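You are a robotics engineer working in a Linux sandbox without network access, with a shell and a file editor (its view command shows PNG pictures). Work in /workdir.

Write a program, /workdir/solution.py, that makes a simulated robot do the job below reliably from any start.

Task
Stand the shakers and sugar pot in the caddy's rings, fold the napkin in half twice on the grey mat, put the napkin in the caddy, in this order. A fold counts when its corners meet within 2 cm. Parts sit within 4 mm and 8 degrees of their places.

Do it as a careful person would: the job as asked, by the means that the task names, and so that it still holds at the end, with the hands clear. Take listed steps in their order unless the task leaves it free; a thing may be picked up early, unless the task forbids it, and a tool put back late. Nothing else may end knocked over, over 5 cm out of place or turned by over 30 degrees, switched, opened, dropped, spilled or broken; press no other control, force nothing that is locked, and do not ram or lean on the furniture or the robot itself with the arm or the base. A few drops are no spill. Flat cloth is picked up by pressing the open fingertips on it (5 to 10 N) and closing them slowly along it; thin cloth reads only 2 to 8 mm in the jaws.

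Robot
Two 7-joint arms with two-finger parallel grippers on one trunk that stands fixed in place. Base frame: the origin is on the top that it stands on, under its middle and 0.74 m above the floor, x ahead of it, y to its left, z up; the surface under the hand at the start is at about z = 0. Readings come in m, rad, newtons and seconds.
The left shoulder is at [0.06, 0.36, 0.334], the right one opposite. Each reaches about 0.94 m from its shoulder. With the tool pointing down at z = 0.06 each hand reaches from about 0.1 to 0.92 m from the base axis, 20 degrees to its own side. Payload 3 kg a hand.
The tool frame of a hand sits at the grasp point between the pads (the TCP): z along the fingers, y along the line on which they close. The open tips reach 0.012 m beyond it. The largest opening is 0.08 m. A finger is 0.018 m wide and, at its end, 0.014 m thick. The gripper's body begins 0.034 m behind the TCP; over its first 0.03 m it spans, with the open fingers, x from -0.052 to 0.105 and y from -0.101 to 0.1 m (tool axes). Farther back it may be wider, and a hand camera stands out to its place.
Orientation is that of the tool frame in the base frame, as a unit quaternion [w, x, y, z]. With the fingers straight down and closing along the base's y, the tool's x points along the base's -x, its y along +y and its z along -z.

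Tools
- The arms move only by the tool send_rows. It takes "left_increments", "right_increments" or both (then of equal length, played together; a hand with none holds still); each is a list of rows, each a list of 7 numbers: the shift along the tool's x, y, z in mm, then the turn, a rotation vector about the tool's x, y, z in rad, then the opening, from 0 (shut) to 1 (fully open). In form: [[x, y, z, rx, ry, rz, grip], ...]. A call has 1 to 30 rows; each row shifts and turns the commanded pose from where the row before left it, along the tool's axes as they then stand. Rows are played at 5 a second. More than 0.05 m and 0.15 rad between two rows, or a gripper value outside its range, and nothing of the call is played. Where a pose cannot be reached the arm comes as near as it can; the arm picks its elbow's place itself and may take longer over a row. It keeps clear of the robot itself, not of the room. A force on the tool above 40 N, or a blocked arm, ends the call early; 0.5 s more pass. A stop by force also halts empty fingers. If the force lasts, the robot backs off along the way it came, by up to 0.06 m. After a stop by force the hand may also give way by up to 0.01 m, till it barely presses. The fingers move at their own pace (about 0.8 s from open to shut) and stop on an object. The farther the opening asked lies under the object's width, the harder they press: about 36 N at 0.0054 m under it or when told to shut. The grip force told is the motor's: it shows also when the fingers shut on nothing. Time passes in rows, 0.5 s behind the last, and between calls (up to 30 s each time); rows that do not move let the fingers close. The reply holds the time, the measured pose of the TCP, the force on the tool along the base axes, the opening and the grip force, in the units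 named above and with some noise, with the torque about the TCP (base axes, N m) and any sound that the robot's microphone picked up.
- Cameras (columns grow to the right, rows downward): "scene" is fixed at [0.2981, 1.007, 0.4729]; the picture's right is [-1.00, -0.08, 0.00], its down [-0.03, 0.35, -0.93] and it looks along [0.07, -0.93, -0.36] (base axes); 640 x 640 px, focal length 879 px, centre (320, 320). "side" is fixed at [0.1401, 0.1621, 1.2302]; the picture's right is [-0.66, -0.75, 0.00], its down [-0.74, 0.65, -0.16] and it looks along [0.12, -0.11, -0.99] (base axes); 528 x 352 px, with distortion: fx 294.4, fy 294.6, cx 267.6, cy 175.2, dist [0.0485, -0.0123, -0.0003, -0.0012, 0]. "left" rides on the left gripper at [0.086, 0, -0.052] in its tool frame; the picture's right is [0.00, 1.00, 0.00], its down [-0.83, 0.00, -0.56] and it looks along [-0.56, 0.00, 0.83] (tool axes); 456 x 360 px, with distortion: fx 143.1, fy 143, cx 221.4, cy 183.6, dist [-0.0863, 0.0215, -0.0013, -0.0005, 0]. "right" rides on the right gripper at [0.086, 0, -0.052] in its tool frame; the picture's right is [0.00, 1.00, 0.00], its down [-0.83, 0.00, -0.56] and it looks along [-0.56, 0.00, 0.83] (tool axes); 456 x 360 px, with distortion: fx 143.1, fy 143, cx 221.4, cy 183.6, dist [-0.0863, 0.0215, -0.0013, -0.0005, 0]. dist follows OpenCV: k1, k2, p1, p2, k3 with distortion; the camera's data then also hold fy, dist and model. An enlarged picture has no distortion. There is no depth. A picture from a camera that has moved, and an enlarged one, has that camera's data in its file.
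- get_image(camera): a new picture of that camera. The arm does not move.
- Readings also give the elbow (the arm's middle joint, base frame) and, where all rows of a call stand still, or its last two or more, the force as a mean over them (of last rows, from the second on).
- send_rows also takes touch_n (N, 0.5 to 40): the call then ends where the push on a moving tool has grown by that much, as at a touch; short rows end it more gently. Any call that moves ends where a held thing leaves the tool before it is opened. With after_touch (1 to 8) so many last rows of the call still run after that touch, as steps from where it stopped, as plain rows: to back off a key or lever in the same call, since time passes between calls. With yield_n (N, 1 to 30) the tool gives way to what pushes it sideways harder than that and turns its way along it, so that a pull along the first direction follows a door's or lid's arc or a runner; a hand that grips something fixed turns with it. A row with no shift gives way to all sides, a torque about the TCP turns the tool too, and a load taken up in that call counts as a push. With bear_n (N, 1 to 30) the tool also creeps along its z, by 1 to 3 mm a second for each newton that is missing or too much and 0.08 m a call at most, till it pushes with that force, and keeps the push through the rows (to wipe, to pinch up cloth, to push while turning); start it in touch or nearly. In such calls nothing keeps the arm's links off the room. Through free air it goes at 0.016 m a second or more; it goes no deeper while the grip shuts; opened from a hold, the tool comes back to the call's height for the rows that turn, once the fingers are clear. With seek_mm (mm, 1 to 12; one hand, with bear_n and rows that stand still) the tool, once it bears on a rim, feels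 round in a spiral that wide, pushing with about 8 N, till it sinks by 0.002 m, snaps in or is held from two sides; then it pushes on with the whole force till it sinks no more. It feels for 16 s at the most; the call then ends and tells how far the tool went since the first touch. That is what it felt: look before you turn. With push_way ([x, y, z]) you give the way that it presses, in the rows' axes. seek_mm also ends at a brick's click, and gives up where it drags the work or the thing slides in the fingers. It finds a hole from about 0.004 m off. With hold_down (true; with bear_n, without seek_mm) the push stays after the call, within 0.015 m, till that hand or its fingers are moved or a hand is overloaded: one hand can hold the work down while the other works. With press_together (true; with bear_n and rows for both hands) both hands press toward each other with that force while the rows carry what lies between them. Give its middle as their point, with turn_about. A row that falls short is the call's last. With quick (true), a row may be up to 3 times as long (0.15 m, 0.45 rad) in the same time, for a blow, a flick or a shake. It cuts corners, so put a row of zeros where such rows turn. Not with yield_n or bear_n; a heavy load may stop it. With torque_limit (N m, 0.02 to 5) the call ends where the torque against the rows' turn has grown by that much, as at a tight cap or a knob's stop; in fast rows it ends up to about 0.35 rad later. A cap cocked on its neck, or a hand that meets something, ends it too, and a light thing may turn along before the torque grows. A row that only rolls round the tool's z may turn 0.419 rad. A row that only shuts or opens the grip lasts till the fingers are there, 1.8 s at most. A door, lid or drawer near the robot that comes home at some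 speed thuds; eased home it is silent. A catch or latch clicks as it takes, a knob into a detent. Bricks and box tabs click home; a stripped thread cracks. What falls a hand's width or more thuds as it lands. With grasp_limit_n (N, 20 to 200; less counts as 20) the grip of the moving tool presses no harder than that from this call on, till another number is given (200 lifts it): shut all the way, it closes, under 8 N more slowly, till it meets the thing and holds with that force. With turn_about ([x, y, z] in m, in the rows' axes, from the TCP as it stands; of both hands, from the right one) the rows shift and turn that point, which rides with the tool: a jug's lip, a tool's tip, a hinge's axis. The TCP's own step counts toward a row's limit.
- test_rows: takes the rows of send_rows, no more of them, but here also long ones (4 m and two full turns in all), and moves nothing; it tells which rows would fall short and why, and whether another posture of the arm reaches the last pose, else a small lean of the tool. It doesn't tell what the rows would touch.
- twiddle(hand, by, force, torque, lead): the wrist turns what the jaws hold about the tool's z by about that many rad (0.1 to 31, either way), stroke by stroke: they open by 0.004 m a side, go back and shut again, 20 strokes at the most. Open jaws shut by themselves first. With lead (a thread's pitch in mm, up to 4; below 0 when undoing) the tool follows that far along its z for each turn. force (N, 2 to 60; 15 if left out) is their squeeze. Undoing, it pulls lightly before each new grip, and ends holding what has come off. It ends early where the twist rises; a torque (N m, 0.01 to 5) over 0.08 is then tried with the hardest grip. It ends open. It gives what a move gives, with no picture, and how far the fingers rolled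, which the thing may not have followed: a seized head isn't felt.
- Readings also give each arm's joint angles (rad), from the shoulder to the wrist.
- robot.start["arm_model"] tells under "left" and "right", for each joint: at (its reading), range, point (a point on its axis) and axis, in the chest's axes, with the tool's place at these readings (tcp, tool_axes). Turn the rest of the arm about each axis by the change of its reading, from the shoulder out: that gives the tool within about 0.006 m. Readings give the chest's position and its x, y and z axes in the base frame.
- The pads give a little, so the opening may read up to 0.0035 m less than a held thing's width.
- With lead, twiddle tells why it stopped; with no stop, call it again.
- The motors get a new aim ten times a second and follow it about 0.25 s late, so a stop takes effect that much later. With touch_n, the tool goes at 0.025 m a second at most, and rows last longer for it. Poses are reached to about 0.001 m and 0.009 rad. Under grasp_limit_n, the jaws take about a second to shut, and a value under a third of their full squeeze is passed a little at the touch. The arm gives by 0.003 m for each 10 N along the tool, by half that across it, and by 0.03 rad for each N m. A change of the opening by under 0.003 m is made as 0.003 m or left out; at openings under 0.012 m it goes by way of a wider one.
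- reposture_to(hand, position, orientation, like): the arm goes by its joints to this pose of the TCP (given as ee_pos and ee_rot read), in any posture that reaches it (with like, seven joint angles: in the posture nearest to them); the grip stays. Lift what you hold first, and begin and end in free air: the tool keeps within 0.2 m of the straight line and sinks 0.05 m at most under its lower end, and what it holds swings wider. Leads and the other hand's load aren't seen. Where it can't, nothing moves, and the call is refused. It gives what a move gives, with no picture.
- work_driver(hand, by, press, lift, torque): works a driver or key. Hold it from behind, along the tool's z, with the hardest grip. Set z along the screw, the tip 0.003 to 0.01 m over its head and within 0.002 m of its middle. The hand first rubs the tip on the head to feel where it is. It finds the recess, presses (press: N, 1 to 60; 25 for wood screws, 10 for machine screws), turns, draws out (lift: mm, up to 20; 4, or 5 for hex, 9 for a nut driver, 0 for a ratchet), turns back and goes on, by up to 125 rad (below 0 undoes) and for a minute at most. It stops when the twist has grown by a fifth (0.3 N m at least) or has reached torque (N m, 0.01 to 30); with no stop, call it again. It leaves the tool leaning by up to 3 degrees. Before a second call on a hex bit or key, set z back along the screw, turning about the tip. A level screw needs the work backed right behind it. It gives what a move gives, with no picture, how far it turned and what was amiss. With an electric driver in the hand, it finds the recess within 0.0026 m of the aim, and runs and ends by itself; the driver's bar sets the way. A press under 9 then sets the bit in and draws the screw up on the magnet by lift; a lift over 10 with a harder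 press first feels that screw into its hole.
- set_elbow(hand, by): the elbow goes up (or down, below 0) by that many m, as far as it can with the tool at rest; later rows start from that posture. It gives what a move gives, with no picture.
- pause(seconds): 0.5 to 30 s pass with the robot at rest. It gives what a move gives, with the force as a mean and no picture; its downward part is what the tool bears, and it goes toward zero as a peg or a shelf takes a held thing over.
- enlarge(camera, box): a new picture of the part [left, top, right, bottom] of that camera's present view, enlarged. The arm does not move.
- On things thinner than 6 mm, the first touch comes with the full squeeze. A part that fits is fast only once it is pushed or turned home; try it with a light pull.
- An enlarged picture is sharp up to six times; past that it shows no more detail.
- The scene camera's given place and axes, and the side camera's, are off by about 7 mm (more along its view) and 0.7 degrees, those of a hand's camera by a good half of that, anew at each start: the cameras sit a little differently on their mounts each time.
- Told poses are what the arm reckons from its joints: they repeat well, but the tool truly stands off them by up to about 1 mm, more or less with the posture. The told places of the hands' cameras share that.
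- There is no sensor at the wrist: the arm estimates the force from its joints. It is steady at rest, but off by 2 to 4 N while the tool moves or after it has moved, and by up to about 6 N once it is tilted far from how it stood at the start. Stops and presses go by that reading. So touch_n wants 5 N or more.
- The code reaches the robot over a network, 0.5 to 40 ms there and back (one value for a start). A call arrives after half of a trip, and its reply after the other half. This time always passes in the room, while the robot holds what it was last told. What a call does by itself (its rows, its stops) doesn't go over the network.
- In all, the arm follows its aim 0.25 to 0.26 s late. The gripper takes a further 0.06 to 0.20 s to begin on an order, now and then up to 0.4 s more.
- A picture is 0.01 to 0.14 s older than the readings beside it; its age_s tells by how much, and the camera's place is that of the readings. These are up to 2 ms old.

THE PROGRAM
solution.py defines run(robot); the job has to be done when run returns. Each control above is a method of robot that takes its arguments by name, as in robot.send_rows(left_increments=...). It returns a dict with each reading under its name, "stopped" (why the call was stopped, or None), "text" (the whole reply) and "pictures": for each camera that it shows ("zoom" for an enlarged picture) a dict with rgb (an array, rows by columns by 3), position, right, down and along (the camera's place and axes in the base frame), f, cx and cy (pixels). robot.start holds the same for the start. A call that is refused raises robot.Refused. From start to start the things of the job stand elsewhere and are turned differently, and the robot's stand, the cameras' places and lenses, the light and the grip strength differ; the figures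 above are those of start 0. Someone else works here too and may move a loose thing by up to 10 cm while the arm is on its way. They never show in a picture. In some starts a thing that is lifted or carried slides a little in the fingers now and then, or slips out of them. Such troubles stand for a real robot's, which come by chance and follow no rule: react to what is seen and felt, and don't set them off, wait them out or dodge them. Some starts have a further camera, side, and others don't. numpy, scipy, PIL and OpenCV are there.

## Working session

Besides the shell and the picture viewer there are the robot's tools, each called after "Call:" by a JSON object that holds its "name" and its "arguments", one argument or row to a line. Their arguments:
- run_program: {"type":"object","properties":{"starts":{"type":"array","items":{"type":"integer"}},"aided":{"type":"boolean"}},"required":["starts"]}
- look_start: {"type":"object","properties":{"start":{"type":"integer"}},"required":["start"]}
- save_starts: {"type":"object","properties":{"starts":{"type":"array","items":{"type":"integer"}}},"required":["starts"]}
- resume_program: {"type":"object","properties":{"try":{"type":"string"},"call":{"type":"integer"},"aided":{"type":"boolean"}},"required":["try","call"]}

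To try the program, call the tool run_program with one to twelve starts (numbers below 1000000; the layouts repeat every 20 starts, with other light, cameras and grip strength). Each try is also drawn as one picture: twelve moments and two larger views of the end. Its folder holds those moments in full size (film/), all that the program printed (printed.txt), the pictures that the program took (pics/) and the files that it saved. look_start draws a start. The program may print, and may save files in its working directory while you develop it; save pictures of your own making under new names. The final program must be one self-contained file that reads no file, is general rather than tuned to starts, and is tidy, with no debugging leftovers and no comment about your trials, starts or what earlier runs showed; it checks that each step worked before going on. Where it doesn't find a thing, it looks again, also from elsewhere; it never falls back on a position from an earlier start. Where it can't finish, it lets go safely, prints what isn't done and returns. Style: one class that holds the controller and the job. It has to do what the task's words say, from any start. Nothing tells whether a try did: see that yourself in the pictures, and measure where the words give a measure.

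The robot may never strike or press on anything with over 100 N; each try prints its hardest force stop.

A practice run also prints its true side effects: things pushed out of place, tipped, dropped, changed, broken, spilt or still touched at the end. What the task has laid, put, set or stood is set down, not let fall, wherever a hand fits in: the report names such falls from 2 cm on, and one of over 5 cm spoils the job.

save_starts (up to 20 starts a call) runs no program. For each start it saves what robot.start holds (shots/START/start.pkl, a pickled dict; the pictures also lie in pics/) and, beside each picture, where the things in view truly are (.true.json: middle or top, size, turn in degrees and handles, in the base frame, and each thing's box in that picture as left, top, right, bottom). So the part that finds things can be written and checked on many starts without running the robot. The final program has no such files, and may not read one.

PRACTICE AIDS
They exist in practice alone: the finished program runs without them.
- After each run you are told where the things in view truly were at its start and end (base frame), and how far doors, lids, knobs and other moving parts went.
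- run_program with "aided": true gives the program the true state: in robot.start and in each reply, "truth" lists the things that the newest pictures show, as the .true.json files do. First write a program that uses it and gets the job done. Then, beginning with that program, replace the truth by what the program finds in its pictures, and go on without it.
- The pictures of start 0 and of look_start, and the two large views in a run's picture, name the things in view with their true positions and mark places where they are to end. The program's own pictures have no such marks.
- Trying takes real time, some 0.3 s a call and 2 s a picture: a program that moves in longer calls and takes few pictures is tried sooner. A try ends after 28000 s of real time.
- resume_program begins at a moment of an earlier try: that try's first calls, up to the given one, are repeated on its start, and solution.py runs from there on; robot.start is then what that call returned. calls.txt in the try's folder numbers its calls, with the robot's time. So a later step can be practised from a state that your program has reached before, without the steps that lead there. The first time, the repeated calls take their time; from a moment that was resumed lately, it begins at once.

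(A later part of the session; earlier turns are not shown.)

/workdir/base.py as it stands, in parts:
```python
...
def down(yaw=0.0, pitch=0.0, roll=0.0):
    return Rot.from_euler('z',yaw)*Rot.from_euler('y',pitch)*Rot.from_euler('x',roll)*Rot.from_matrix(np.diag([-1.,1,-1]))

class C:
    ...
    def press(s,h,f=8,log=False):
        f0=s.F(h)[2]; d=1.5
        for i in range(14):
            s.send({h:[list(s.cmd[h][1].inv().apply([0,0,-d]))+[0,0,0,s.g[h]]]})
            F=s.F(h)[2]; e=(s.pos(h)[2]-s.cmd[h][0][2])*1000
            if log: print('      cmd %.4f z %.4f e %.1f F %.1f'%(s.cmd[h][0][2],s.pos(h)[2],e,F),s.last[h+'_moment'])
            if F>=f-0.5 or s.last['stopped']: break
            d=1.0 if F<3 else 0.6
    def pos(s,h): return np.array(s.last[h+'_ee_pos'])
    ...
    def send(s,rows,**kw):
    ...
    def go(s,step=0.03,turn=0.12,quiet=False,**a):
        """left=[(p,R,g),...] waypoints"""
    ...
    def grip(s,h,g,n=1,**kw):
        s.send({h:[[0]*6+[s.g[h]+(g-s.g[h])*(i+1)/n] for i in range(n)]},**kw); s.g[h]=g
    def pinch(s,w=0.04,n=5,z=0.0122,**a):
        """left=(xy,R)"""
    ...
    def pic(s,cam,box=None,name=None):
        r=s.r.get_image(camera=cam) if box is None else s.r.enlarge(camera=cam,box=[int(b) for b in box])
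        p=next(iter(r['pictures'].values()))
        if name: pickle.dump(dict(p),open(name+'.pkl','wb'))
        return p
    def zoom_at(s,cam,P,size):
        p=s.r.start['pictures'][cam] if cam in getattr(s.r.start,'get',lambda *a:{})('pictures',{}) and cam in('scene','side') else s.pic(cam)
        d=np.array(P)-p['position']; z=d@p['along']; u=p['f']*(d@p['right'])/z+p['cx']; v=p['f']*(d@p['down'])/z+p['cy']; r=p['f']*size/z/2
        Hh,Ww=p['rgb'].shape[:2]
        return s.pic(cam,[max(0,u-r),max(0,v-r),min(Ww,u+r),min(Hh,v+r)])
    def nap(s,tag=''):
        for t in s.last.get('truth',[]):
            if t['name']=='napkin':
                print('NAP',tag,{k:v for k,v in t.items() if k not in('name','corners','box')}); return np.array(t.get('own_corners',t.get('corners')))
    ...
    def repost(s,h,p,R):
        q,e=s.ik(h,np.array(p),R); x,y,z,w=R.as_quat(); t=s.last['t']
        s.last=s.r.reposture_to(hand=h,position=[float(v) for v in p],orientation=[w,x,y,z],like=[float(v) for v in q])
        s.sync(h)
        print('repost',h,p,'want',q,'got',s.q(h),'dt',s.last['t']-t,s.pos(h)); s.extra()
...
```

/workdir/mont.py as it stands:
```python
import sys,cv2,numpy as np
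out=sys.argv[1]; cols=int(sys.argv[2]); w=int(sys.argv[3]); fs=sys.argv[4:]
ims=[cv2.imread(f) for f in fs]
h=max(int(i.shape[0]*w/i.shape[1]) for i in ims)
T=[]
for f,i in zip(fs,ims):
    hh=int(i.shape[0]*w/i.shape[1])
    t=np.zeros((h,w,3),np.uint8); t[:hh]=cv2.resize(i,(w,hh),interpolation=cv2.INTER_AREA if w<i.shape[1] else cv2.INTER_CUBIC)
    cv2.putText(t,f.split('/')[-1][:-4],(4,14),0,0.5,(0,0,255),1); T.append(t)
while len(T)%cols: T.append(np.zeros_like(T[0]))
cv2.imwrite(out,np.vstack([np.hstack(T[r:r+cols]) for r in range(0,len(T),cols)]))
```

View /workdir/v/m.png

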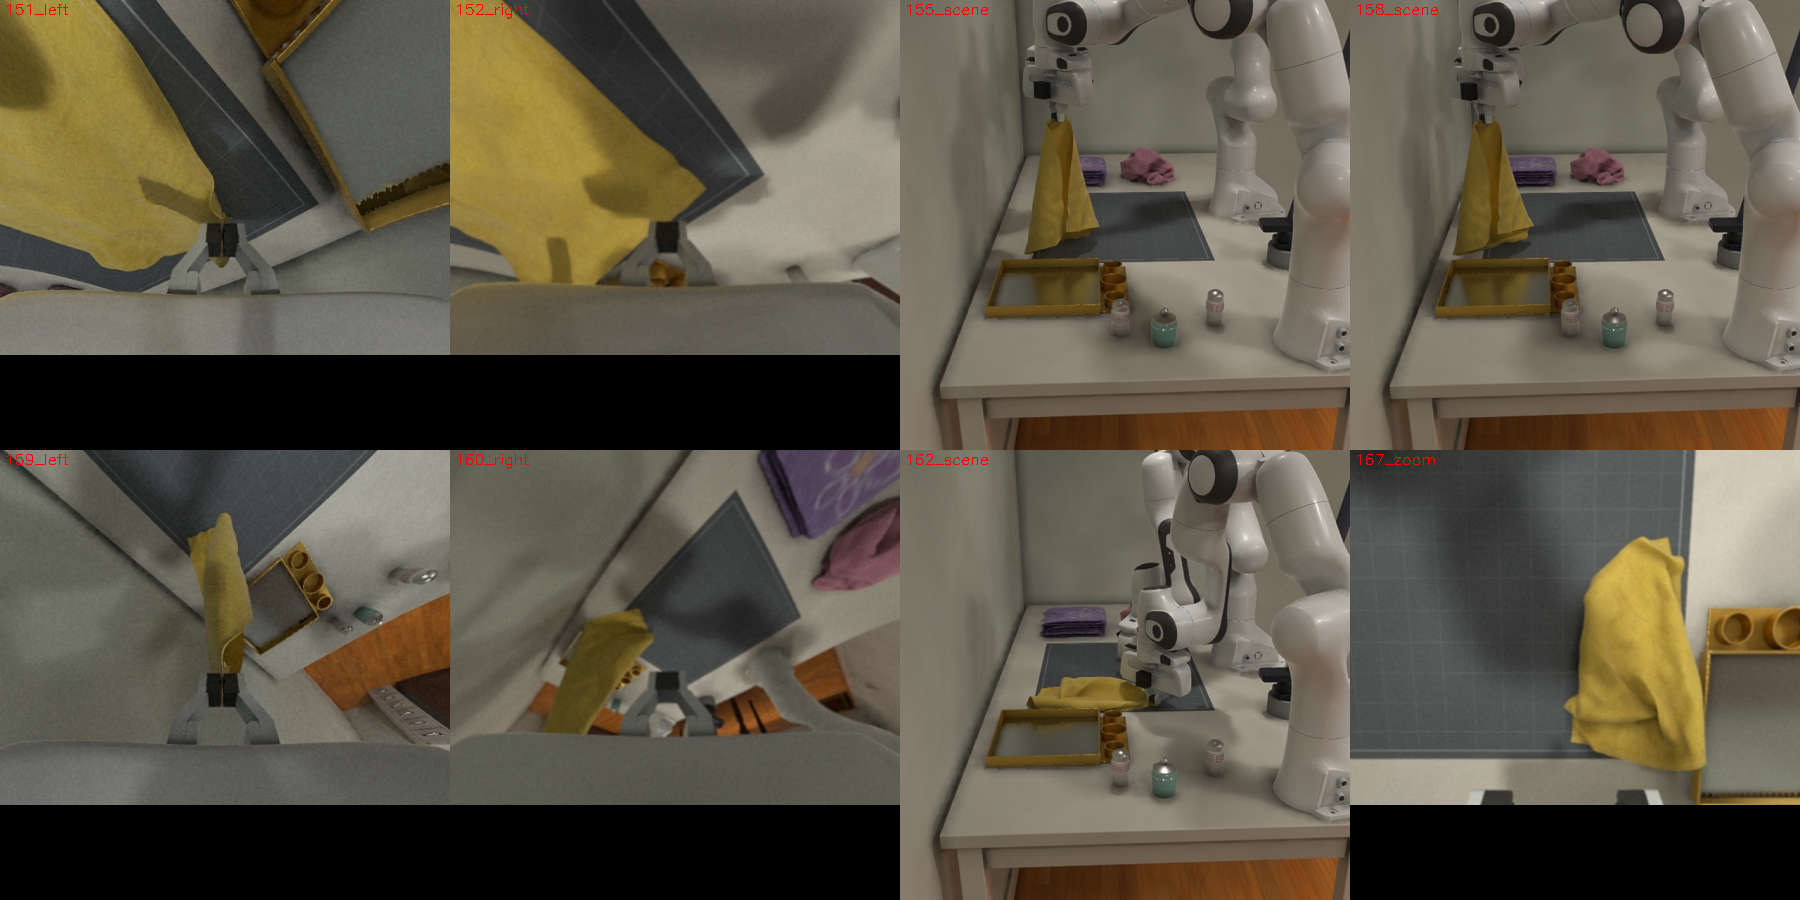

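```bash
cd /workdir; cat >> base.py <<'EOF'
def tilt(R,a,az=0.0):
    """lean so that the wrist goes toward azimuth az"""
    return Rot.from_rotvec(a*np.array([-np.sin(az),np.cos(az),0]))*R
EOF
cat > e.py <<'EOF'
def run(robot):
    c=C(robot); h='right'; d=np.pi/4
    c.go(right=([0.3,-0.1,0.1],))
    c.repost('right',[0.3,-0.12,0.1],down(d,0.3))
    c.go(left=([0.5,0.0,0.2],down(-d)))
    c.pic('side'); c.last=robot.pause(seconds=0.5); K=c.nap()
    c.pinch(w=0.045,left=(K[3,:2]+[-0.028,-0.028],down(-d)),right=(K[0,:2]+[0.032,-0.032],down(d,0.3)),z=0.0125)
    c.go(left=(c.pos('left')+[0,0,0.06],),right=(c.pos('right')+[0,0,0.06],),step=0.015); c.nap('lift')
    c.pic('left');c.pic('right')
    if min(c.last[h+'_grip_width'] for h in H)<0.001: return
    def pair(x,y,z,th,L,t=0):
        u=np.array([np.cos(th),np.sin(th),0])*L/2; m=np.array([x,y,z])
        return (m+u,down(-d+th)),(m-u,tilt(down(d+th),t))
    def path(ws,**k):
        P=[pair(*w) for w in ws]; c.go(left=[p[0] for p in P],right=[p[1] for p in P],**k)
    L=0.225
    path([(0.42,-0.16,0.33,0,L),(0.46,-0.17,0.35,0.5,L),(0.5,-0.18,0.35,1.0,L),(0.55,-0.19,0.35,2*d,L)],step=0.025); c.nap('hang'); c.pic('scene')
    for L in (0.235,0.245,0.255):
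        path([(0.6,-0.19,0.35,2*d,L)],step=0.01); c.nap(L)
    c.pic('scene'); c.pic('left'); c.pic('right')
    L=0.25
    path([(0.63,-0.19,0.33,2*d,L),(0.56,-0.19,0.27,2*d,L,0.1),(0.36,-0.19,0.07,2*d,L,0.3),(0.33,-0.19,0.03,2*d,L,0.3),(0.325,-0.19,0.022,2*d,L,0.3)],step=0.02); c.nap('laid')
    c.pic('scene')
    c.send({h:[[0]*6+[g] for g in (0.15,0.3,0.4)] for h in H}); c.g={h:0.4 for h in H}
    c.go(left=(c.pos('left')+[0,0,0.08],),right=(c.pos('right')+[0.02,0,0.08],)); c.nap('free')
    c.go(left=([0.4,0.2,0.25],down()))
    c.repost('right',[0.54,-0.19,0.33],down(0,0.45))
    c.pic('right',[130,60,320,230],'flat'); c.nap('end')
EOF
cat base.py e.py > solution.py
```

```text
(no output)
```

Call:
{"name": "resume_program", "arguments": {
  "try": "004_start1",
  "call": 113,
  "aided": true
}}

```text
start 1: the program ran to its end; ended at 247 s after 26 calls; force stops 0; side effects: none; picture: runs/008_start1/film.png
truly, at the start (base frame, m): shaker middle [0.232, 0.28, 0.037], turned 112.0 degrees; shaker middle [0.421, 0.312, 0.037], turned 122.0 degrees; sugar pot middle [0.34, 0.346, 0.037], turned 117.0 degrees; napkin middle [0.276, 0.108, 0.014], its own corners [[0.219, 0.187, 0.001], [0.19, 0.031, 0.001], [0.351, 0.022, 0.001], [0.353, 0.205, 0.001]], 30% lying open; grey mat top [0.4, -0.285, 0.0], turned 90.0 degrees; caddy top [0.575, 0.125, 0.005], turned 90.0 degrees; caddy middle [0.544, 0.125, 0.013], turned 90.0 degrees
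truly, at the end (base frame, m): shaker middle [0.232, 0.28, 0.037], turned 112.0 degrees; shaker middle [0.421, 0.312, 0.037], turned 122.0 degrees; sugar pot middle [0.34, 0.346, 0.037], turned 117.0 degrees; napkin middle [0.426, -0.202, 0.003], its own corners [[0.272, -0.32, 0.001], [0.548, -0.38, 0.001], [0.604, -0.056, 0.001], [0.29, -0.046, 0.001]], 88% lying open; grey mat top [0.4, -0.285, 0.0], turned 90.0 degrees; caddy top [0.575, 0.125, 0.005], turned 90.0 degrees; caddy middle [0.544, 0.125, 0.013], turned 90.0 degrees
0.303, 0.314], [0.605, -0.359, 0.079], [0.6, -0.046, 0.057], [0.595, -0.063, 0.321]], 'lies_open': 0.17}
go left [ 0.6    -0.0675  0.35  ] err [ 1.  -0.7 -0.1] F [2.4, -3.4, 0.6] w 0.0022 None t 230.2 q [ 0.06  0.58  0.83  1.39 -0.43  1.35  1.68]
go right [ 0.6    -0.3125  0.35  ] err [-0.9  1.5  0.7] F [0.0, 2.2, 0.2] w 0.0019 None t 230.2 q [ 1.06 -0.06 -0.95  2.06 -0.05  1.12 -2.23]
NAP 0.245 {'centre': [0.61, -0.192, 0.22], 'top_z': 0.354, 'own_corners': [[0.579, -0.308, 0.314], [0.611, -0.358, 0.077], [0.602, -0.04, 0.058], [0.596, -0.059, 0.322]], 'lies_open': 0.15}
go left [ 0.6    -0.0625  0.35  ] err [-1.3 -2.9 -0.4] F [1.1, -6.3, 0.5] w 0.0022 None t 231.0 q [ 0.04  0.57  0.84  1.42 -0.42  1.34  1.68]
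go right [ 0.6    -0.3175  0.35  ] err [-1.3  3.7  0.6] F [1.3, 7.4, -0.1] w 0.0019 None t 231.0 q [ 1.05 -0.06 -0.95  2.06 -0.05  1.11 -2.24]
NAP 0.255 {'centre': [0.61, -0.193, 0.22], 'top_z': 0.353, 'own_corners': [[0.578, -0.311, 0.314], [0.619, -0.358, 0.076], [0.609, -0.041, 0.057], [0.594, -0.056, 0.321]], 'lies_open': 0.15}
go left [ 0.325 -0.065  0.022] err [ 0.4 -1.9  0.8] F [1.7, -4.9, 0.1] w 0.0022 None t 236.8 q [ 0.83  0.5   0.15  2.34 -0.23  0.3   1.96]
go right [ 0.325 -0.315  0.022] err [1.4 1.2 1.5] F [1.4, 4.8, 4.6] w 0.0019 None t 236.8 q [ 0.98  0.29 -0.65  2.85  0.68  0.44 -2.7 ]
NAP laid {'centre': [0.429, -0.201, 0.005], 'top_z': 0.028, 'own_corners': [[0.294, -0.31, 0.001], [0.548, -0.38, 0.001], [0.605, -0.056, 0.001], [0.316, -0.054, 0.001]], 'lies_open': 0.83}
go left [ 0.3249 -0.0677  0.1024] err [ 0.8 -0.4  0. ] F [-0.1, -0.8, 0.6] w 0.0322 None t 240.3 q [ 0.9   0.29  0.11  2.39 -0.06  0.47  1.85]
go right [ 0.3471 -0.3132  0.1041] err [-0.4  0.4  0.9] F [1.3, 0.6, 0.8] w 0.0319 None t 240.3 q [ 1.1  -0.18 -1.03  2.87 -0.2   0.68 -2.08]
NAP free {'centre': [0.426, -0.202, 0.003], 'top_z': 0.026, 'own_corners': [[0.272, -0.32, 0.001], [0.548, -0.38, 0.001], [0.604, -0.056, 0.001], [0.29, -0.046, 0.001]], 'lies_open': 0.88}
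go left [0.4  0.2  0.25] err [ 0.2 -0.2  0.1] F [1.6, -1.1, 0.7] w 0.0322 None t 243.1 q [ 0.61 -0.42 -0.18  2.73 -0.1   0.83  0.52]
repost right [0.54, -0.19, 0.33] want [0.2756 0.1554 0.0148 1.8323 0.1227 1.5871 0.2657] got [0.29  0.157 0.002 1.831 0.124 1.59  0.264] dt 3.9000000000000057 [ 0.5397 -0.1897  0.3301]
NAP end {'centre': [0.426, -0.202, 0.003], 'top_z': 0.027, 'own_corners': [[0.272, -0.32, 0.001], [0.548, -0.38, 0.001], [0.604, -0.056, 0.001], [0.29, -0.046, 0.001]], 'lies_open': 0.88}
```

```bash
cd /workdir; R=$(ls -d runs/* | tail -1); cat $R/printed.txt | cut -c1-210 | sed -n 4,14p; python3 mont.py v/m.png 4 450 $(ls $R/pics/*.png | tail -8)
```

```text
NAP  {'centre': [0.384, -0.222, 0.003], 'top_z': 0.025, 'own_corners': [[0.233, -0.061, 0.001], [0.219, -0.364, 0.001], [0.502, -0.304, 0.001], [0.536, -0.056, 0.001]], 'lies_open': 0.91}
pinch left [ 0.5077 -0.0841  0.0135] F [ 0.6 -0.2  3.9] [ 0.41 -0.91  3.41] w 0.0022 None None 220.5 [ 0.06  1.    0.78  1.79 -0.97  0.79  0.56]
pinch right [ 0.2659 -0.092   0.0155] F [1.4 1.6 3.1] [2.02 0.57 9.28] w 0.0064 None None 220.5 [0.83 0.32 0.06 2.68 0.02 0.43 0.08]
go left [ 0.5077 -0.0841  0.0735] err [-0.6  0.1 -1.5] F [-0.8, -1.2, 0.1] w 0.0022 None t 222.0 q [-0.01  0.9   0.87  1.83 -0.9   0.87  0.52]
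go right [ 0.2659 -0.092   0.0755] err [ 0.1 -0.3  0.4] F [4.4, 1.1, 0.2] w 0.0019 None t 222.0 q [0.83 0.11 0.08 2.72 0.04 0.61 0.08]
NAP lift {'centre': [0.378, -0.192, 0.02], 'top_z': 0.076, 'own_corners': [[0.261, -0.077, 0.037], [0.212, -0.33, 0.001], [0.507, -0.299, 0.001], [0.516, -0.079, 0.043]], 'lies_open': 0.81}
go left [ 0.55   -0.0775  0.35  ] err [ 0.4 -0.3 -0.8] F [1.1, -2.7, -1.1] w 0.0022 None t 227.8 q [ 0.02  0.46  0.87  1.57 -0.36  1.28  1.73]
go right [ 0.55   -0.3025  0.35  ] err [-0.9  1.   0.8] F [-0.5, 1.2, 0.7] w 0.0019 None t 227.8 q [ 1.03 -0.28 -0.86  2.22 -0.23  1.12 -2.06]
NAP hang {'centre': [0.565, -0.193, 0.216], 'top_z': 0.355, 'own_corners': [[0.529, -0.299, 0.314], [0.594, -0.36, 0.081], [0.541, -0.05, 0.059], [0.545, -0.068, 0.321]], 'lies_open': 0.18}
go left [ 0.6    -0.0725  0.35  ] err [ 0.3 -0.1 -1.2] F [2.3, -0.5, 0.1] w 0.0022 None t 229.5 q [ 0.07  0.6   0.83  1.38 -0.44  1.36  1.69]
go right [ 0.6    -0.3075  0.35  ] err [-0.4  1.3  1.1] F [0.2, 0.0, -0.3] w 0.0019 None t 229.5 q [ 1.06 -0.05 -0.95  2.06 -0.05  1.12 -2.23]
```

View /workdir/v/m.png

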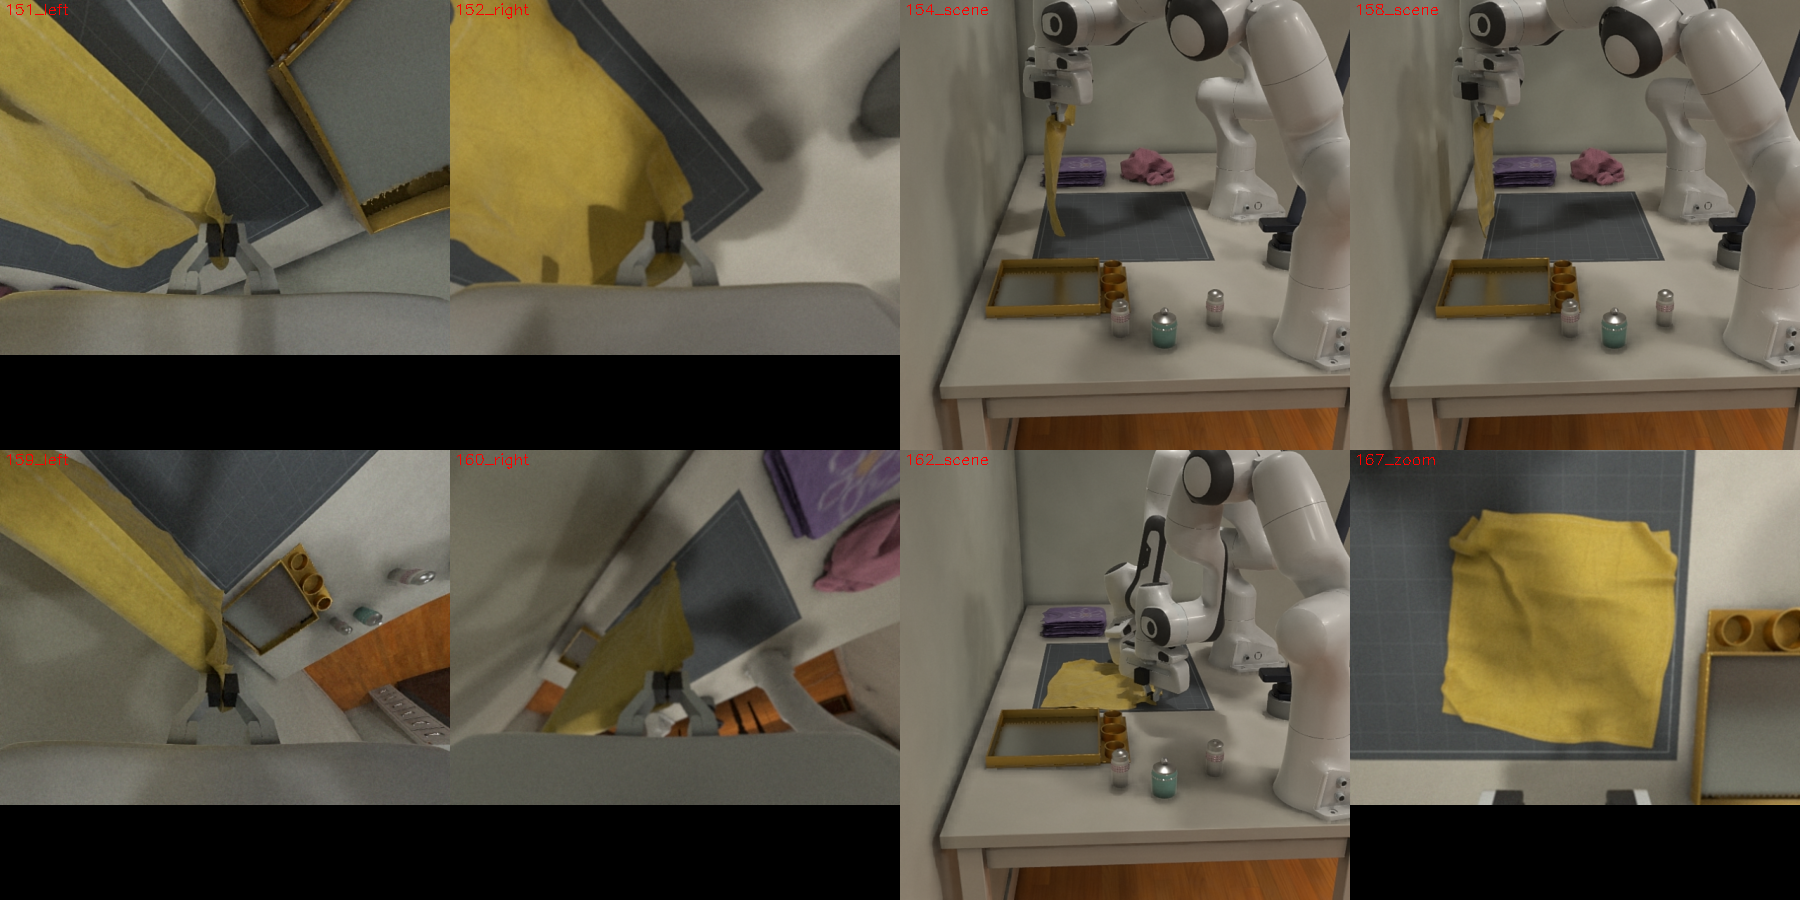

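```bash
cd /workdir
cat > e.py <<'EOF'
def run(robot):
    c=C(robot); d=np.pi/4
    T=np.array([[0.285,-0.375],[0.62,-0.375],[0.62,-0.04],[0.285,-0.04]]); m=T.mean(0)
    for it,i in enumerate([0,3,1,2,0,3]):
        c.pic('side'); c.last=robot.pause(seconds=0.5); K=c.nap()
        u=m-T[i]; u/=np.linalg.norm(u)
        a=K[i,:2]+u*0.018; b=T[i]+u*0.012
        if it<2: b=a-u*0.03
        R=tilt(down(0),0.4 if i==0 else 0.25 if i==3 else 0, np.arctan2(a[1]+.36,a[0]-.06))
        z=0.0125 if i in(1,2) else 0.0135
        c.go(quiet=True,right=[(np.r_[a,0.06],R,0),(np.r_[a,0.022],R)])
        c.go(quiet=True,step=0.003,right=(np.r_[a,z+0.002],R)); c.press('right',4)
        z=c.cmd['right'][0][2]
        c.go(step=0.006,right=(np.r_[b,z],R))
        c.go(quiet=True,right=(np.r_[b+[0.02,0],0.08],R))
        if it in(1,3,5):
            c.repost('right',[0.54,-0.2,0.33],down(0,0.45)); c.pic('right',[130,60,320,230],'flat%d'%it)
    c.nap('end')
EOF
cat base.py e.py > solution.py; tail -1 runs/008_start1/calls.txt
```

```text
139 247.0 s enlarge
```

Call:
{"name": "resume_program", "arguments": {
  "try": "008_start1",
  "call": 139,
  "aided": true
}}

```text
start 1: the program ran to its end; ended at 307 s after 50 calls; force stops 1, the hardest at 40 N; side effects: none; picture: runs/009_start1/film.png
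truly, at the start (base frame, m): shaker middle [0.232, 0.28, 0.037], turned 112.0 degrees; shaker middle [0.421, 0.312, 0.037], turned 122.0 degrees; sugar pot middle [0.34, 0.346, 0.037], turned 117.0 degrees; napkin middle [0.276, 0.108, 0.014], its own corners [[0.219, 0.187, 0.001], [0.19, 0.031, 0.001], [0.351, 0.022, 0.001], [0.353, 0.205, 0.001]], 30% lying open; grey mat top [0.4, -0.285, 0.0], turned 90.0 degrees; caddy top [0.575, 0.125, 0.005], turned 90.0 degrees; caddy middle [0.544, 0.125, 0.013], turned 90.0 degrees
truly, at the end (base frame, m): shaker middle [0.232, 0.28, 0.037], turned 112.0 degrees; shaker middle [0.421, 0.312, 0.037], turned 122.0 degrees; sugar pot middle [0.34, 0.346, 0.037], turned 117.0 degrees; napkin middle [0.45, -0.2, 0.001], its own corners [[0.275, -0.368, 0.001], [0.6, -0.374, 0.001], [0.622, -0.039, 0.001], [0.284, -0.038, 0.005]], 98% lying open; grey mat top [0.4, -0.285, 0.0], turned 90.0 degrees; caddy top [0.575, 0.125, 0.005], turned 90.0 degrees; caddy middle [0.544, 0.125, 0.013], turned 90.0 degrees
he tool passed its limit at 40 N (the readings are from after the stop); the commanded pose is now the measured one
NAP  {'centre': [0.426, -0.202, 0.003], 'top_z': 0.023, 'own_corners': [[0.264, -0.326, 0.001], [0.548, -0.38, 0.001], [0.604, -0.056, 0.001], [0.29, -0.046, 0.001]], 'lies_open': 0.89}
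go right [ 0.2815 -0.0375  0.014 ] err [1.4853 0.4147 2.7   ] F [3.2, -2.4, 8.7] w 0.0 None t 262.6 q [ 0.7   0.39  0.22  2.54 -0.18  0.46  1.08]
repost right [0.54, -0.2, 0.33] want [0.2609 0.147  0.0132 1.8432 0.1161 1.5865 0.2505] got [0.229 0.147 0.047 1.845 0.113 1.585 0.253] dt 2.0 [ 0.5398 -0.2005  0.3303]
NAP  {'centre': [0.42, -0.196, 0.002], 'top_z': 0.02, 'own_corners': [[0.248, -0.322, 0.001], [0.548, -0.377, 0.001], [0.605, -0.053, 0.001], [0.268, -0.023, 0.005]], 'lies_open': 0.95}
go right [ 0.6115 -0.3665  0.012 ] err [ 0.0853 -0.7853  1.6   ] F [-0.3, -0.4, 5.7] w 0.0 None t 275.6 q [ 0.06  0.6  -0.06  2.17  0.09  0.38 -0.07]
NAP  {'centre': [0.464, -0.218, 0.001], 'top_z': 0.011, 'own_corners': [[0.301, -0.381, 0.001], [0.626, -0.383, 0.001], [0.622, -0.047, 0.001], [0.288, -0.07, 0.006]], 'lies_open': 0.97}
go right [ 0.6115 -0.0485  0.012 ] err [ 0.4853 -0.8147  1.4   ] F [0.4, -1.6, 4.7] w 0.0 None t 284.3 q [ 0.52  0.76 -0.01  1.84  0.01  0.55  0.51]
repost right [0.54, -0.2, 0.33] want [0.2609 0.147  0.0132 1.8432 0.1161 1.5865 0.2505] got [ 0.3    0.147 -0.028  1.845  0.12   1.587  0.246] dt 2.1000000000000227 [ 0.5398 -0.2003  0.3295]
NAP  {'centre': [0.466, -0.214, 0.001], 'top_z': 0.01, 'own_corners': [[0.308, -0.383, 0.002], [0.629, -0.377, 0.001], [0.624, -0.038, 0.001], [0.287, -0.07, 0.005]], 'lies_open': 0.97}
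go right [ 0.2935 -0.3665  0.014 ] err [0.4147 0.9147 1.9   ] F [1.0, -1.3, 15.7] w 0.0 None t 295.6 q [ 0.13  0.22 -0.12  2.92  0.11  0.4  -0.1 ]
NAP  {'centre': [0.46, -0.214, 0.001], 'top_z': 0.01, 'own_corners': [[0.285, -0.379, 0.001], [0.616, -0.383, 0.001], [0.625, -0.044, 0.001], [0.288, -0.064, 0.005]], 'lies_open': 0.97}
go right [ 0.2935 -0.0485  0.014 ] err [0.0147 1.5853 2.9   ] F [1.9, -1.2, 4.1] w 0.0 None t 304.1 q [ 0.7   0.39  0.19  2.55 -0.15  0.46  1.03]
repost right [0.54, -0.2, 0.33] want [0.2609 0.147  0.0132 1.8432 0.1161 1.5865 0.2505] got [0.251 0.147 0.021 1.843 0.117 1.585 0.248] dt 2.0 [ 0.5402 -0.2003  0.3304]
NAP end {'centre': [0.45, -0.2, 0.001], 'top_z': 0.008, 'own_corners': [[0.275, -0.368, 0.001], [0.6, -0.374, 0.001], [0.622, -0.039, 0.001], [0.284, -0.038, 0.005]], 'lies_open': 0.98}
```

```bash
cd /workdir; R=$(ls -d runs/* | tail -1); tail -1 $R/calls.txt; python3 mont.py v/m.png 3 600 $(ls $R/pics/*zoom.png | tail -3)
```

```text
189 307.2 s enlarge
```

View /workdir/v/m.png

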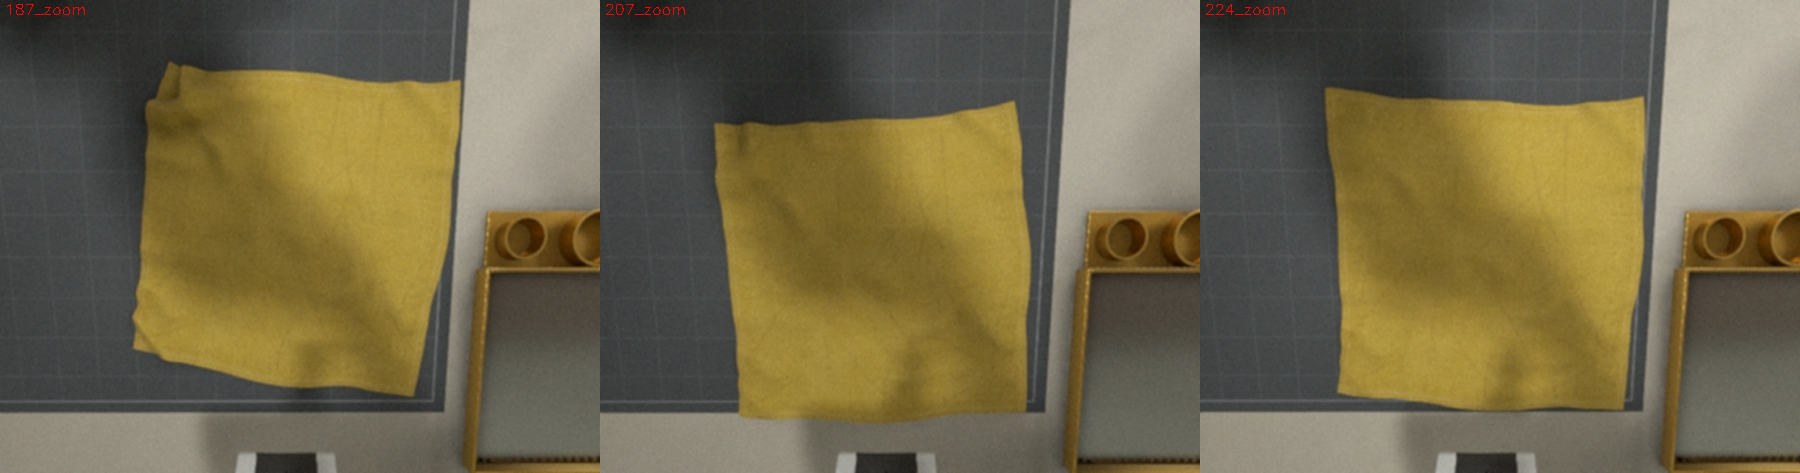

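```bash
cd /workdir
cat >> base.py <<'EOF'
def gaps(K):
    return [round(float(np.linalg.norm(K[i]-K[j]))*1000) for i,j in((0,1),(2,3),(0,3),(1,2),(0,2),(1,3))]
EOF
cat > e.py <<'EOF'
def run(robot):
    c=C(robot); d=np.pi/2
    c.pic('side'); c.last=robot.pause(seconds=0.5); K=c.nap()
    a=(K[2,:2]+K[3,:2])/2+[0.003,-0.02]; b=(K[0,:2]+K[1,:2])/2+[0.008,0.02]
    Rl,Rr=down(-d),down(d)
    c.go(left=(np.r_[a,0.15],Rl),right=(np.r_[b,0.15],Rr))
    c.pinch(w=0.05,left=(a,Rl),right=(b,Rr),z=0.012)
    c.pic('left');c.pic('right')
    def path(ws,**k):
        c.go(left=[([x,a[1],z],tilt(Rl,t)) for x,z,t in ws],right=[([x,b[1],z],tilt(Rr,t)) for x,z,t in ws],**k)
    path([(a[0],0.19,0)],step=0.015); K=c.nap('hang'); print(gaps(K)); c.zoom_at('scene',[0.45,-0.1,0.1],0.35)
    path([(0.36,0.19,0),(0.38,0.15,0),(0.42,0.12,0.1),(0.53,0.03,0.4),(0.545,0.022,0.4)],step=0.012); K=c.nap('laid'); print(gaps(K)); c.zoom_at('scene',[0.45,-0.1,0.05],0.35)
    c.send({h:[[0]*6+[g] for g in (0.1,0.2)] for h in H}); c.g={h:0.2 for h in H}
    path([(0.575,0.03,0.4),(0.58,0.1,0.2)],step=0.012); K=c.nap('free'); print(gaps(K))
    c.go(left=([0.4,0.2,0.25],down()))
    c.repost('right',[0.54,-0.2,0.33],down(0,0.45)); c.pic('right',[130,60,320,230],'f1'); c.zoom_at('scene',[0.45,-0.2,0.0],0.3)
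    m=np.array([K[:,0].mean()+0.082,K[:,1].mean()]); R=down(0)
    c.pinch(w=0.06,right=(m,R),z=0.0125); c.pic('right')
    c.go(right=(np.r_[m,0.19],),step=0.015); K=c.nap('hang2'); print(gaps(K)); c.zoom_at('scene',[0.45,-0.2,0.1],0.3); c.pic('right')
    c.go(right=[([m[0],y,z],tilt(R,t,d)) for y,z,t in [(-0.3,0.19,0),(-0.28,0.15,0),(-0.24,0.12,0.1),(-0.13,0.03,0.4),(-0.115,0.024,0.4)]],step=0.012); K=c.nap('laid2'); print(gaps(K))
    c.grip('right',0.2,2)
    c.go(right=[([m[0],-0.085,0.032],),([m[0],-0.08,0.1],R)],step=0.012)
    c.repost('right',[0.54,-0.2,0.33],down(0,0.45)); c.pic('right',[170,90,280,190],'f2'); c.zoom_at('scene',[0.45,-0.2,0.0],0.3)
    K=c.nap('end'); print(gaps(K))
EOF
cat base.py e.py > solution.py
```

```text
(no output)
```

Call:
{"name": "resume_program", "arguments": {
  "try": "009_start1",
  "call": 189,
  "aided": true
}}

```text
start 1: the program ran to its end; ended at 376 s after 38 calls; force stops 1, the hardest at 40 N; side effects: none; picture: runs/010_start1/film.png
truly, at the start (base frame, m): shaker middle [0.232, 0.28, 0.037], turned 112.0 degrees; shaker middle [0.421, 0.312, 0.037], turned 122.0 degrees; sugar pot middle [0.34, 0.346, 0.037], turned 117.0 degrees; napkin middle [0.276, 0.108, 0.014], its own corners [[0.219, 0.187, 0.001], [0.19, 0.031, 0.001], [0.351, 0.022, 0.001], [0.353, 0.205, 0.001]], 30% lying open; grey mat top [0.4, -0.285, 0.0], turned 90.0 degrees; caddy top [0.575, 0.125, 0.005], turned 90.0 degrees; caddy middle [0.544, 0.125, 0.013], turned 90.0 degrees
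truly, at the end (base frame, m): shaker middle [0.232, 0.28, 0.037], turned 112.0 degrees; shaker middle [0.421, 0.312, 0.037], turned 122.0 degrees; sugar pot middle [0.34, 0.346, 0.037], turned 117.0 degrees; napkin middle [0.506, -0.196, 0.014], its own corners [[0.389, -0.267, 0.004], [0.566, -0.267, 0.001], [0.531, -0.205, 0.001], [0.447, -0.234, 0.001]], 28% lying open; grey mat top [0.4, -0.285, 0.0], turned 90.0 degrees; caddy top [0.575, 0.125, 0.005], turned 90.0 degrees; caddy middle [0.544, 0.125, 0.013], turned 90.0 degrees
 0.58 -0.14  2.11  0.11  0.86 -1.63]
NAP laid {'centre': [0.476, -0.193, 0.005], 'top_z': 0.033, 'own_corners': [[0.386, -0.366, 0.008], [0.447, -0.344, 0.001], [0.425, -0.014, 0.002], [0.389, -0.038, 0.003]], 'lies_open': 0.48}
[65, 43, 328, 331, 354, 311]
go left [ 0.58   -0.0585  0.1   ] err [-1.   0.1 -0.6] F [1.0, -2.3, 0.2] w 0.0164 None t 346.2 q [ 0.66  0.73 -0.01  1.58  0.16  1.   -1.02]
go right [ 0.58  -0.351  0.1  ] err [-1.1 -1.2 -0.7] F [0.6, 0.1, -0.8] w 0.0164 None t 346.2 q [ 0.17  0.39 -0.15  2.18  0.08  0.78 -1.6 ]
NAP free {'centre': [0.482, -0.191, 0.004], 'top_z': 0.03, 'own_corners': [[0.387, -0.361, 0.006], [0.45, -0.339, 0.001], [0.431, -0.011, 0.002], [0.407, -0.03, 0.003]], 'lies_open': 0.5}
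[67, 31, 332, 329, 353, 312]
go left [0.4  0.2  0.25] err [-0.6  0.6 -0.8] F [2.5, -2.3, 1.0] w 0.0164 None t 349.5 q [ 0.62 -0.42 -0.18  2.73 -0.11  0.83  0.52]
repost right [0.54, -0.2, 0.33] want [0.2609 0.147  0.0132 1.8432 0.1161 1.5865 0.2505] got [ 0.318  0.147 -0.045  1.843  0.122  1.587  0.243] dt 3.3000000000000114 [ 0.5399 -0.2002  0.3296]
pinch right [ 0.5008 -0.1851  0.0144] F [-0.9  0.2  2.6] [-0.41  0.    3.27] w 0.0088 None None 360.3 [ 0.36  0.48  0.01  2.44 -0.02  0.22  0.39]
go right [ 0.5008 -0.1852  0.19  ] err [0.05 0.35 0.2 ] F [1.1, -0.4, -1.0] w 0.007 None t 363.2 q [ 0.35  0.01  0.03  2.47 -0.    0.66  0.38]
NAP hang2 {'centre': [0.504, -0.188, 0.086], 'top_z': 0.198, 'own_corners': [[0.427, -0.203, 0.004], [0.531, -0.234, 0.001], [0.518, -0.132, 0.002], [0.465, -0.149, 0.024]], 'lies_open': 0.13}
[109, 60, 69, 103, 115, 110]
go right [ 0.5008 -0.115   0.024 ] err [0.15 0.1  0.5 ] F [2.8, -0.6, 1.7] w 0.007 None t 370.9 q [ 0.65  0.56 -0.07  2.16 -0.46  0.71  0.98]
NAP laid2 {'centre': [0.506, -0.203, 0.015], 'top_z': 0.045, 'own_corners': [[0.394, -0.286, 0.004], [0.567, -0.266, 0.001], [0.531, -0.206, 0.001], [0.448, -0.238, 0.001]], 'lies_open': 0.27}
[174, 89, 72, 70, 159, 122]
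go right [ 0.5008 -0.08    0.1   ] err [0.05 0.2  0.7 ] F [1.0, 0.9, -1.6] w 0.016 None t 374.2 q [ 0.41  0.33  0.15  2.32 -0.1   0.49  0.64]
repost right [0.54, -0.2, 0.33] want [0.2609 0.147  0.0132 1.8432 0.1161 1.5865 0.2505] got [0.19  0.145 0.089 1.845 0.105 1.583 0.258] dt 2.1999999999999886 [ 0.54   -0.2     0.3304]
NAP end {'centre': [0.506, -0.196, 0.014], 'top_z': 0.042, 'own_corners': [[0.389, -0.267, 0.004], [0.566, -0.267, 0.001], [0.531, -0.205, 0.001], [0.447, -0.234, 0.001]], 'lies_open': 0.28}
[177, 89, 67, 71, 155, 123]
```

```bash
cd /workdir; R=$(ls -d runs/* | tail -1); grep -v "^go\|^repost" $R/printed.txt | cut -c1-200 | head -12; python3 mont.py v/m.png 4 450 $(ls $R/pics/*.png | tail -11)
```

```text
NAP  {'centre': [0.45, -0.2, 0.001], 'top_z': 0.008, 'own_corners': [[0.275, -0.368, 0.001], [0.6, -0.374, 0.001], [0.622, -0.039, 0.001], [0.284, -0.038, 0.005]], 'lies_open': 0.98}
pinch left [ 0.456  -0.0599  0.0151] F [ 2.6 -0.3  3.5] [ 2.37 -0.19  6.34] w 0.0062 None None 331.4 [ 0.83  0.64 -0.01  2.08  0.02  0.42 -0.77]
pinch right [ 0.4441 -0.3517  0.0138] F [ 1.1 -1.3  2.6] [ 0.03 -1.13  3.8 ] w 0.0022 None None 331.4 [ 0.09  0.37 -0.04  2.71  0.14  0.07 -1.65]
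NAP hang {'centre': [0.454, -0.195, 0.108], 'top_z': 0.198, 'own_corners': [[0.457, -0.372, 0.021], [0.46, -0.355, 0.026], [0.416, -0.027, 0.061], [0.42, -0.043, 0.03]], 'lies_open': 0.11}
[18, 35, 331, 333, 350, 315]
NAP laid {'centre': [0.476, -0.193, 0.005], 'top_z': 0.033, 'own_corners': [[0.386, -0.366, 0.008], [0.447, -0.344, 0.001], [0.425, -0.014, 0.002], [0.389, -0.038, 0.003]], 'lies_open': 0.48}
[65, 43, 328, 331, 354, 311]
NAP free {'centre': [0.482, -0.191, 0.004], 'top_z': 0.03, 'own_corners': [[0.387, -0.361, 0.006], [0.45, -0.339, 0.001], [0.431, -0.011, 0.002], [0.407, -0.03, 0.003]], 'lies_open': 0.5}
[67, 31, 332, 329, 353, 312]
pinch right [ 0.5008 -0.1851  0.0144] F [-0.9  0.2  2.6] [-0.41  0.    3.27] w 0.0088 None None 360.3 [ 0.36  0.48  0.01  2.44 -0.02  0.22  0.39]
NAP hang2 {'centre': [0.504, -0.188, 0.086], 'top_z': 0.198, 'own_corners': [[0.427, -0.203, 0.004], [0.531, -0.234, 0.001], [0.518, -0.132, 0.002], [0.465, -0.149, 0.024]], 'lies_open': 0.13}
[109, 60, 69, 103, 115, 110]
```

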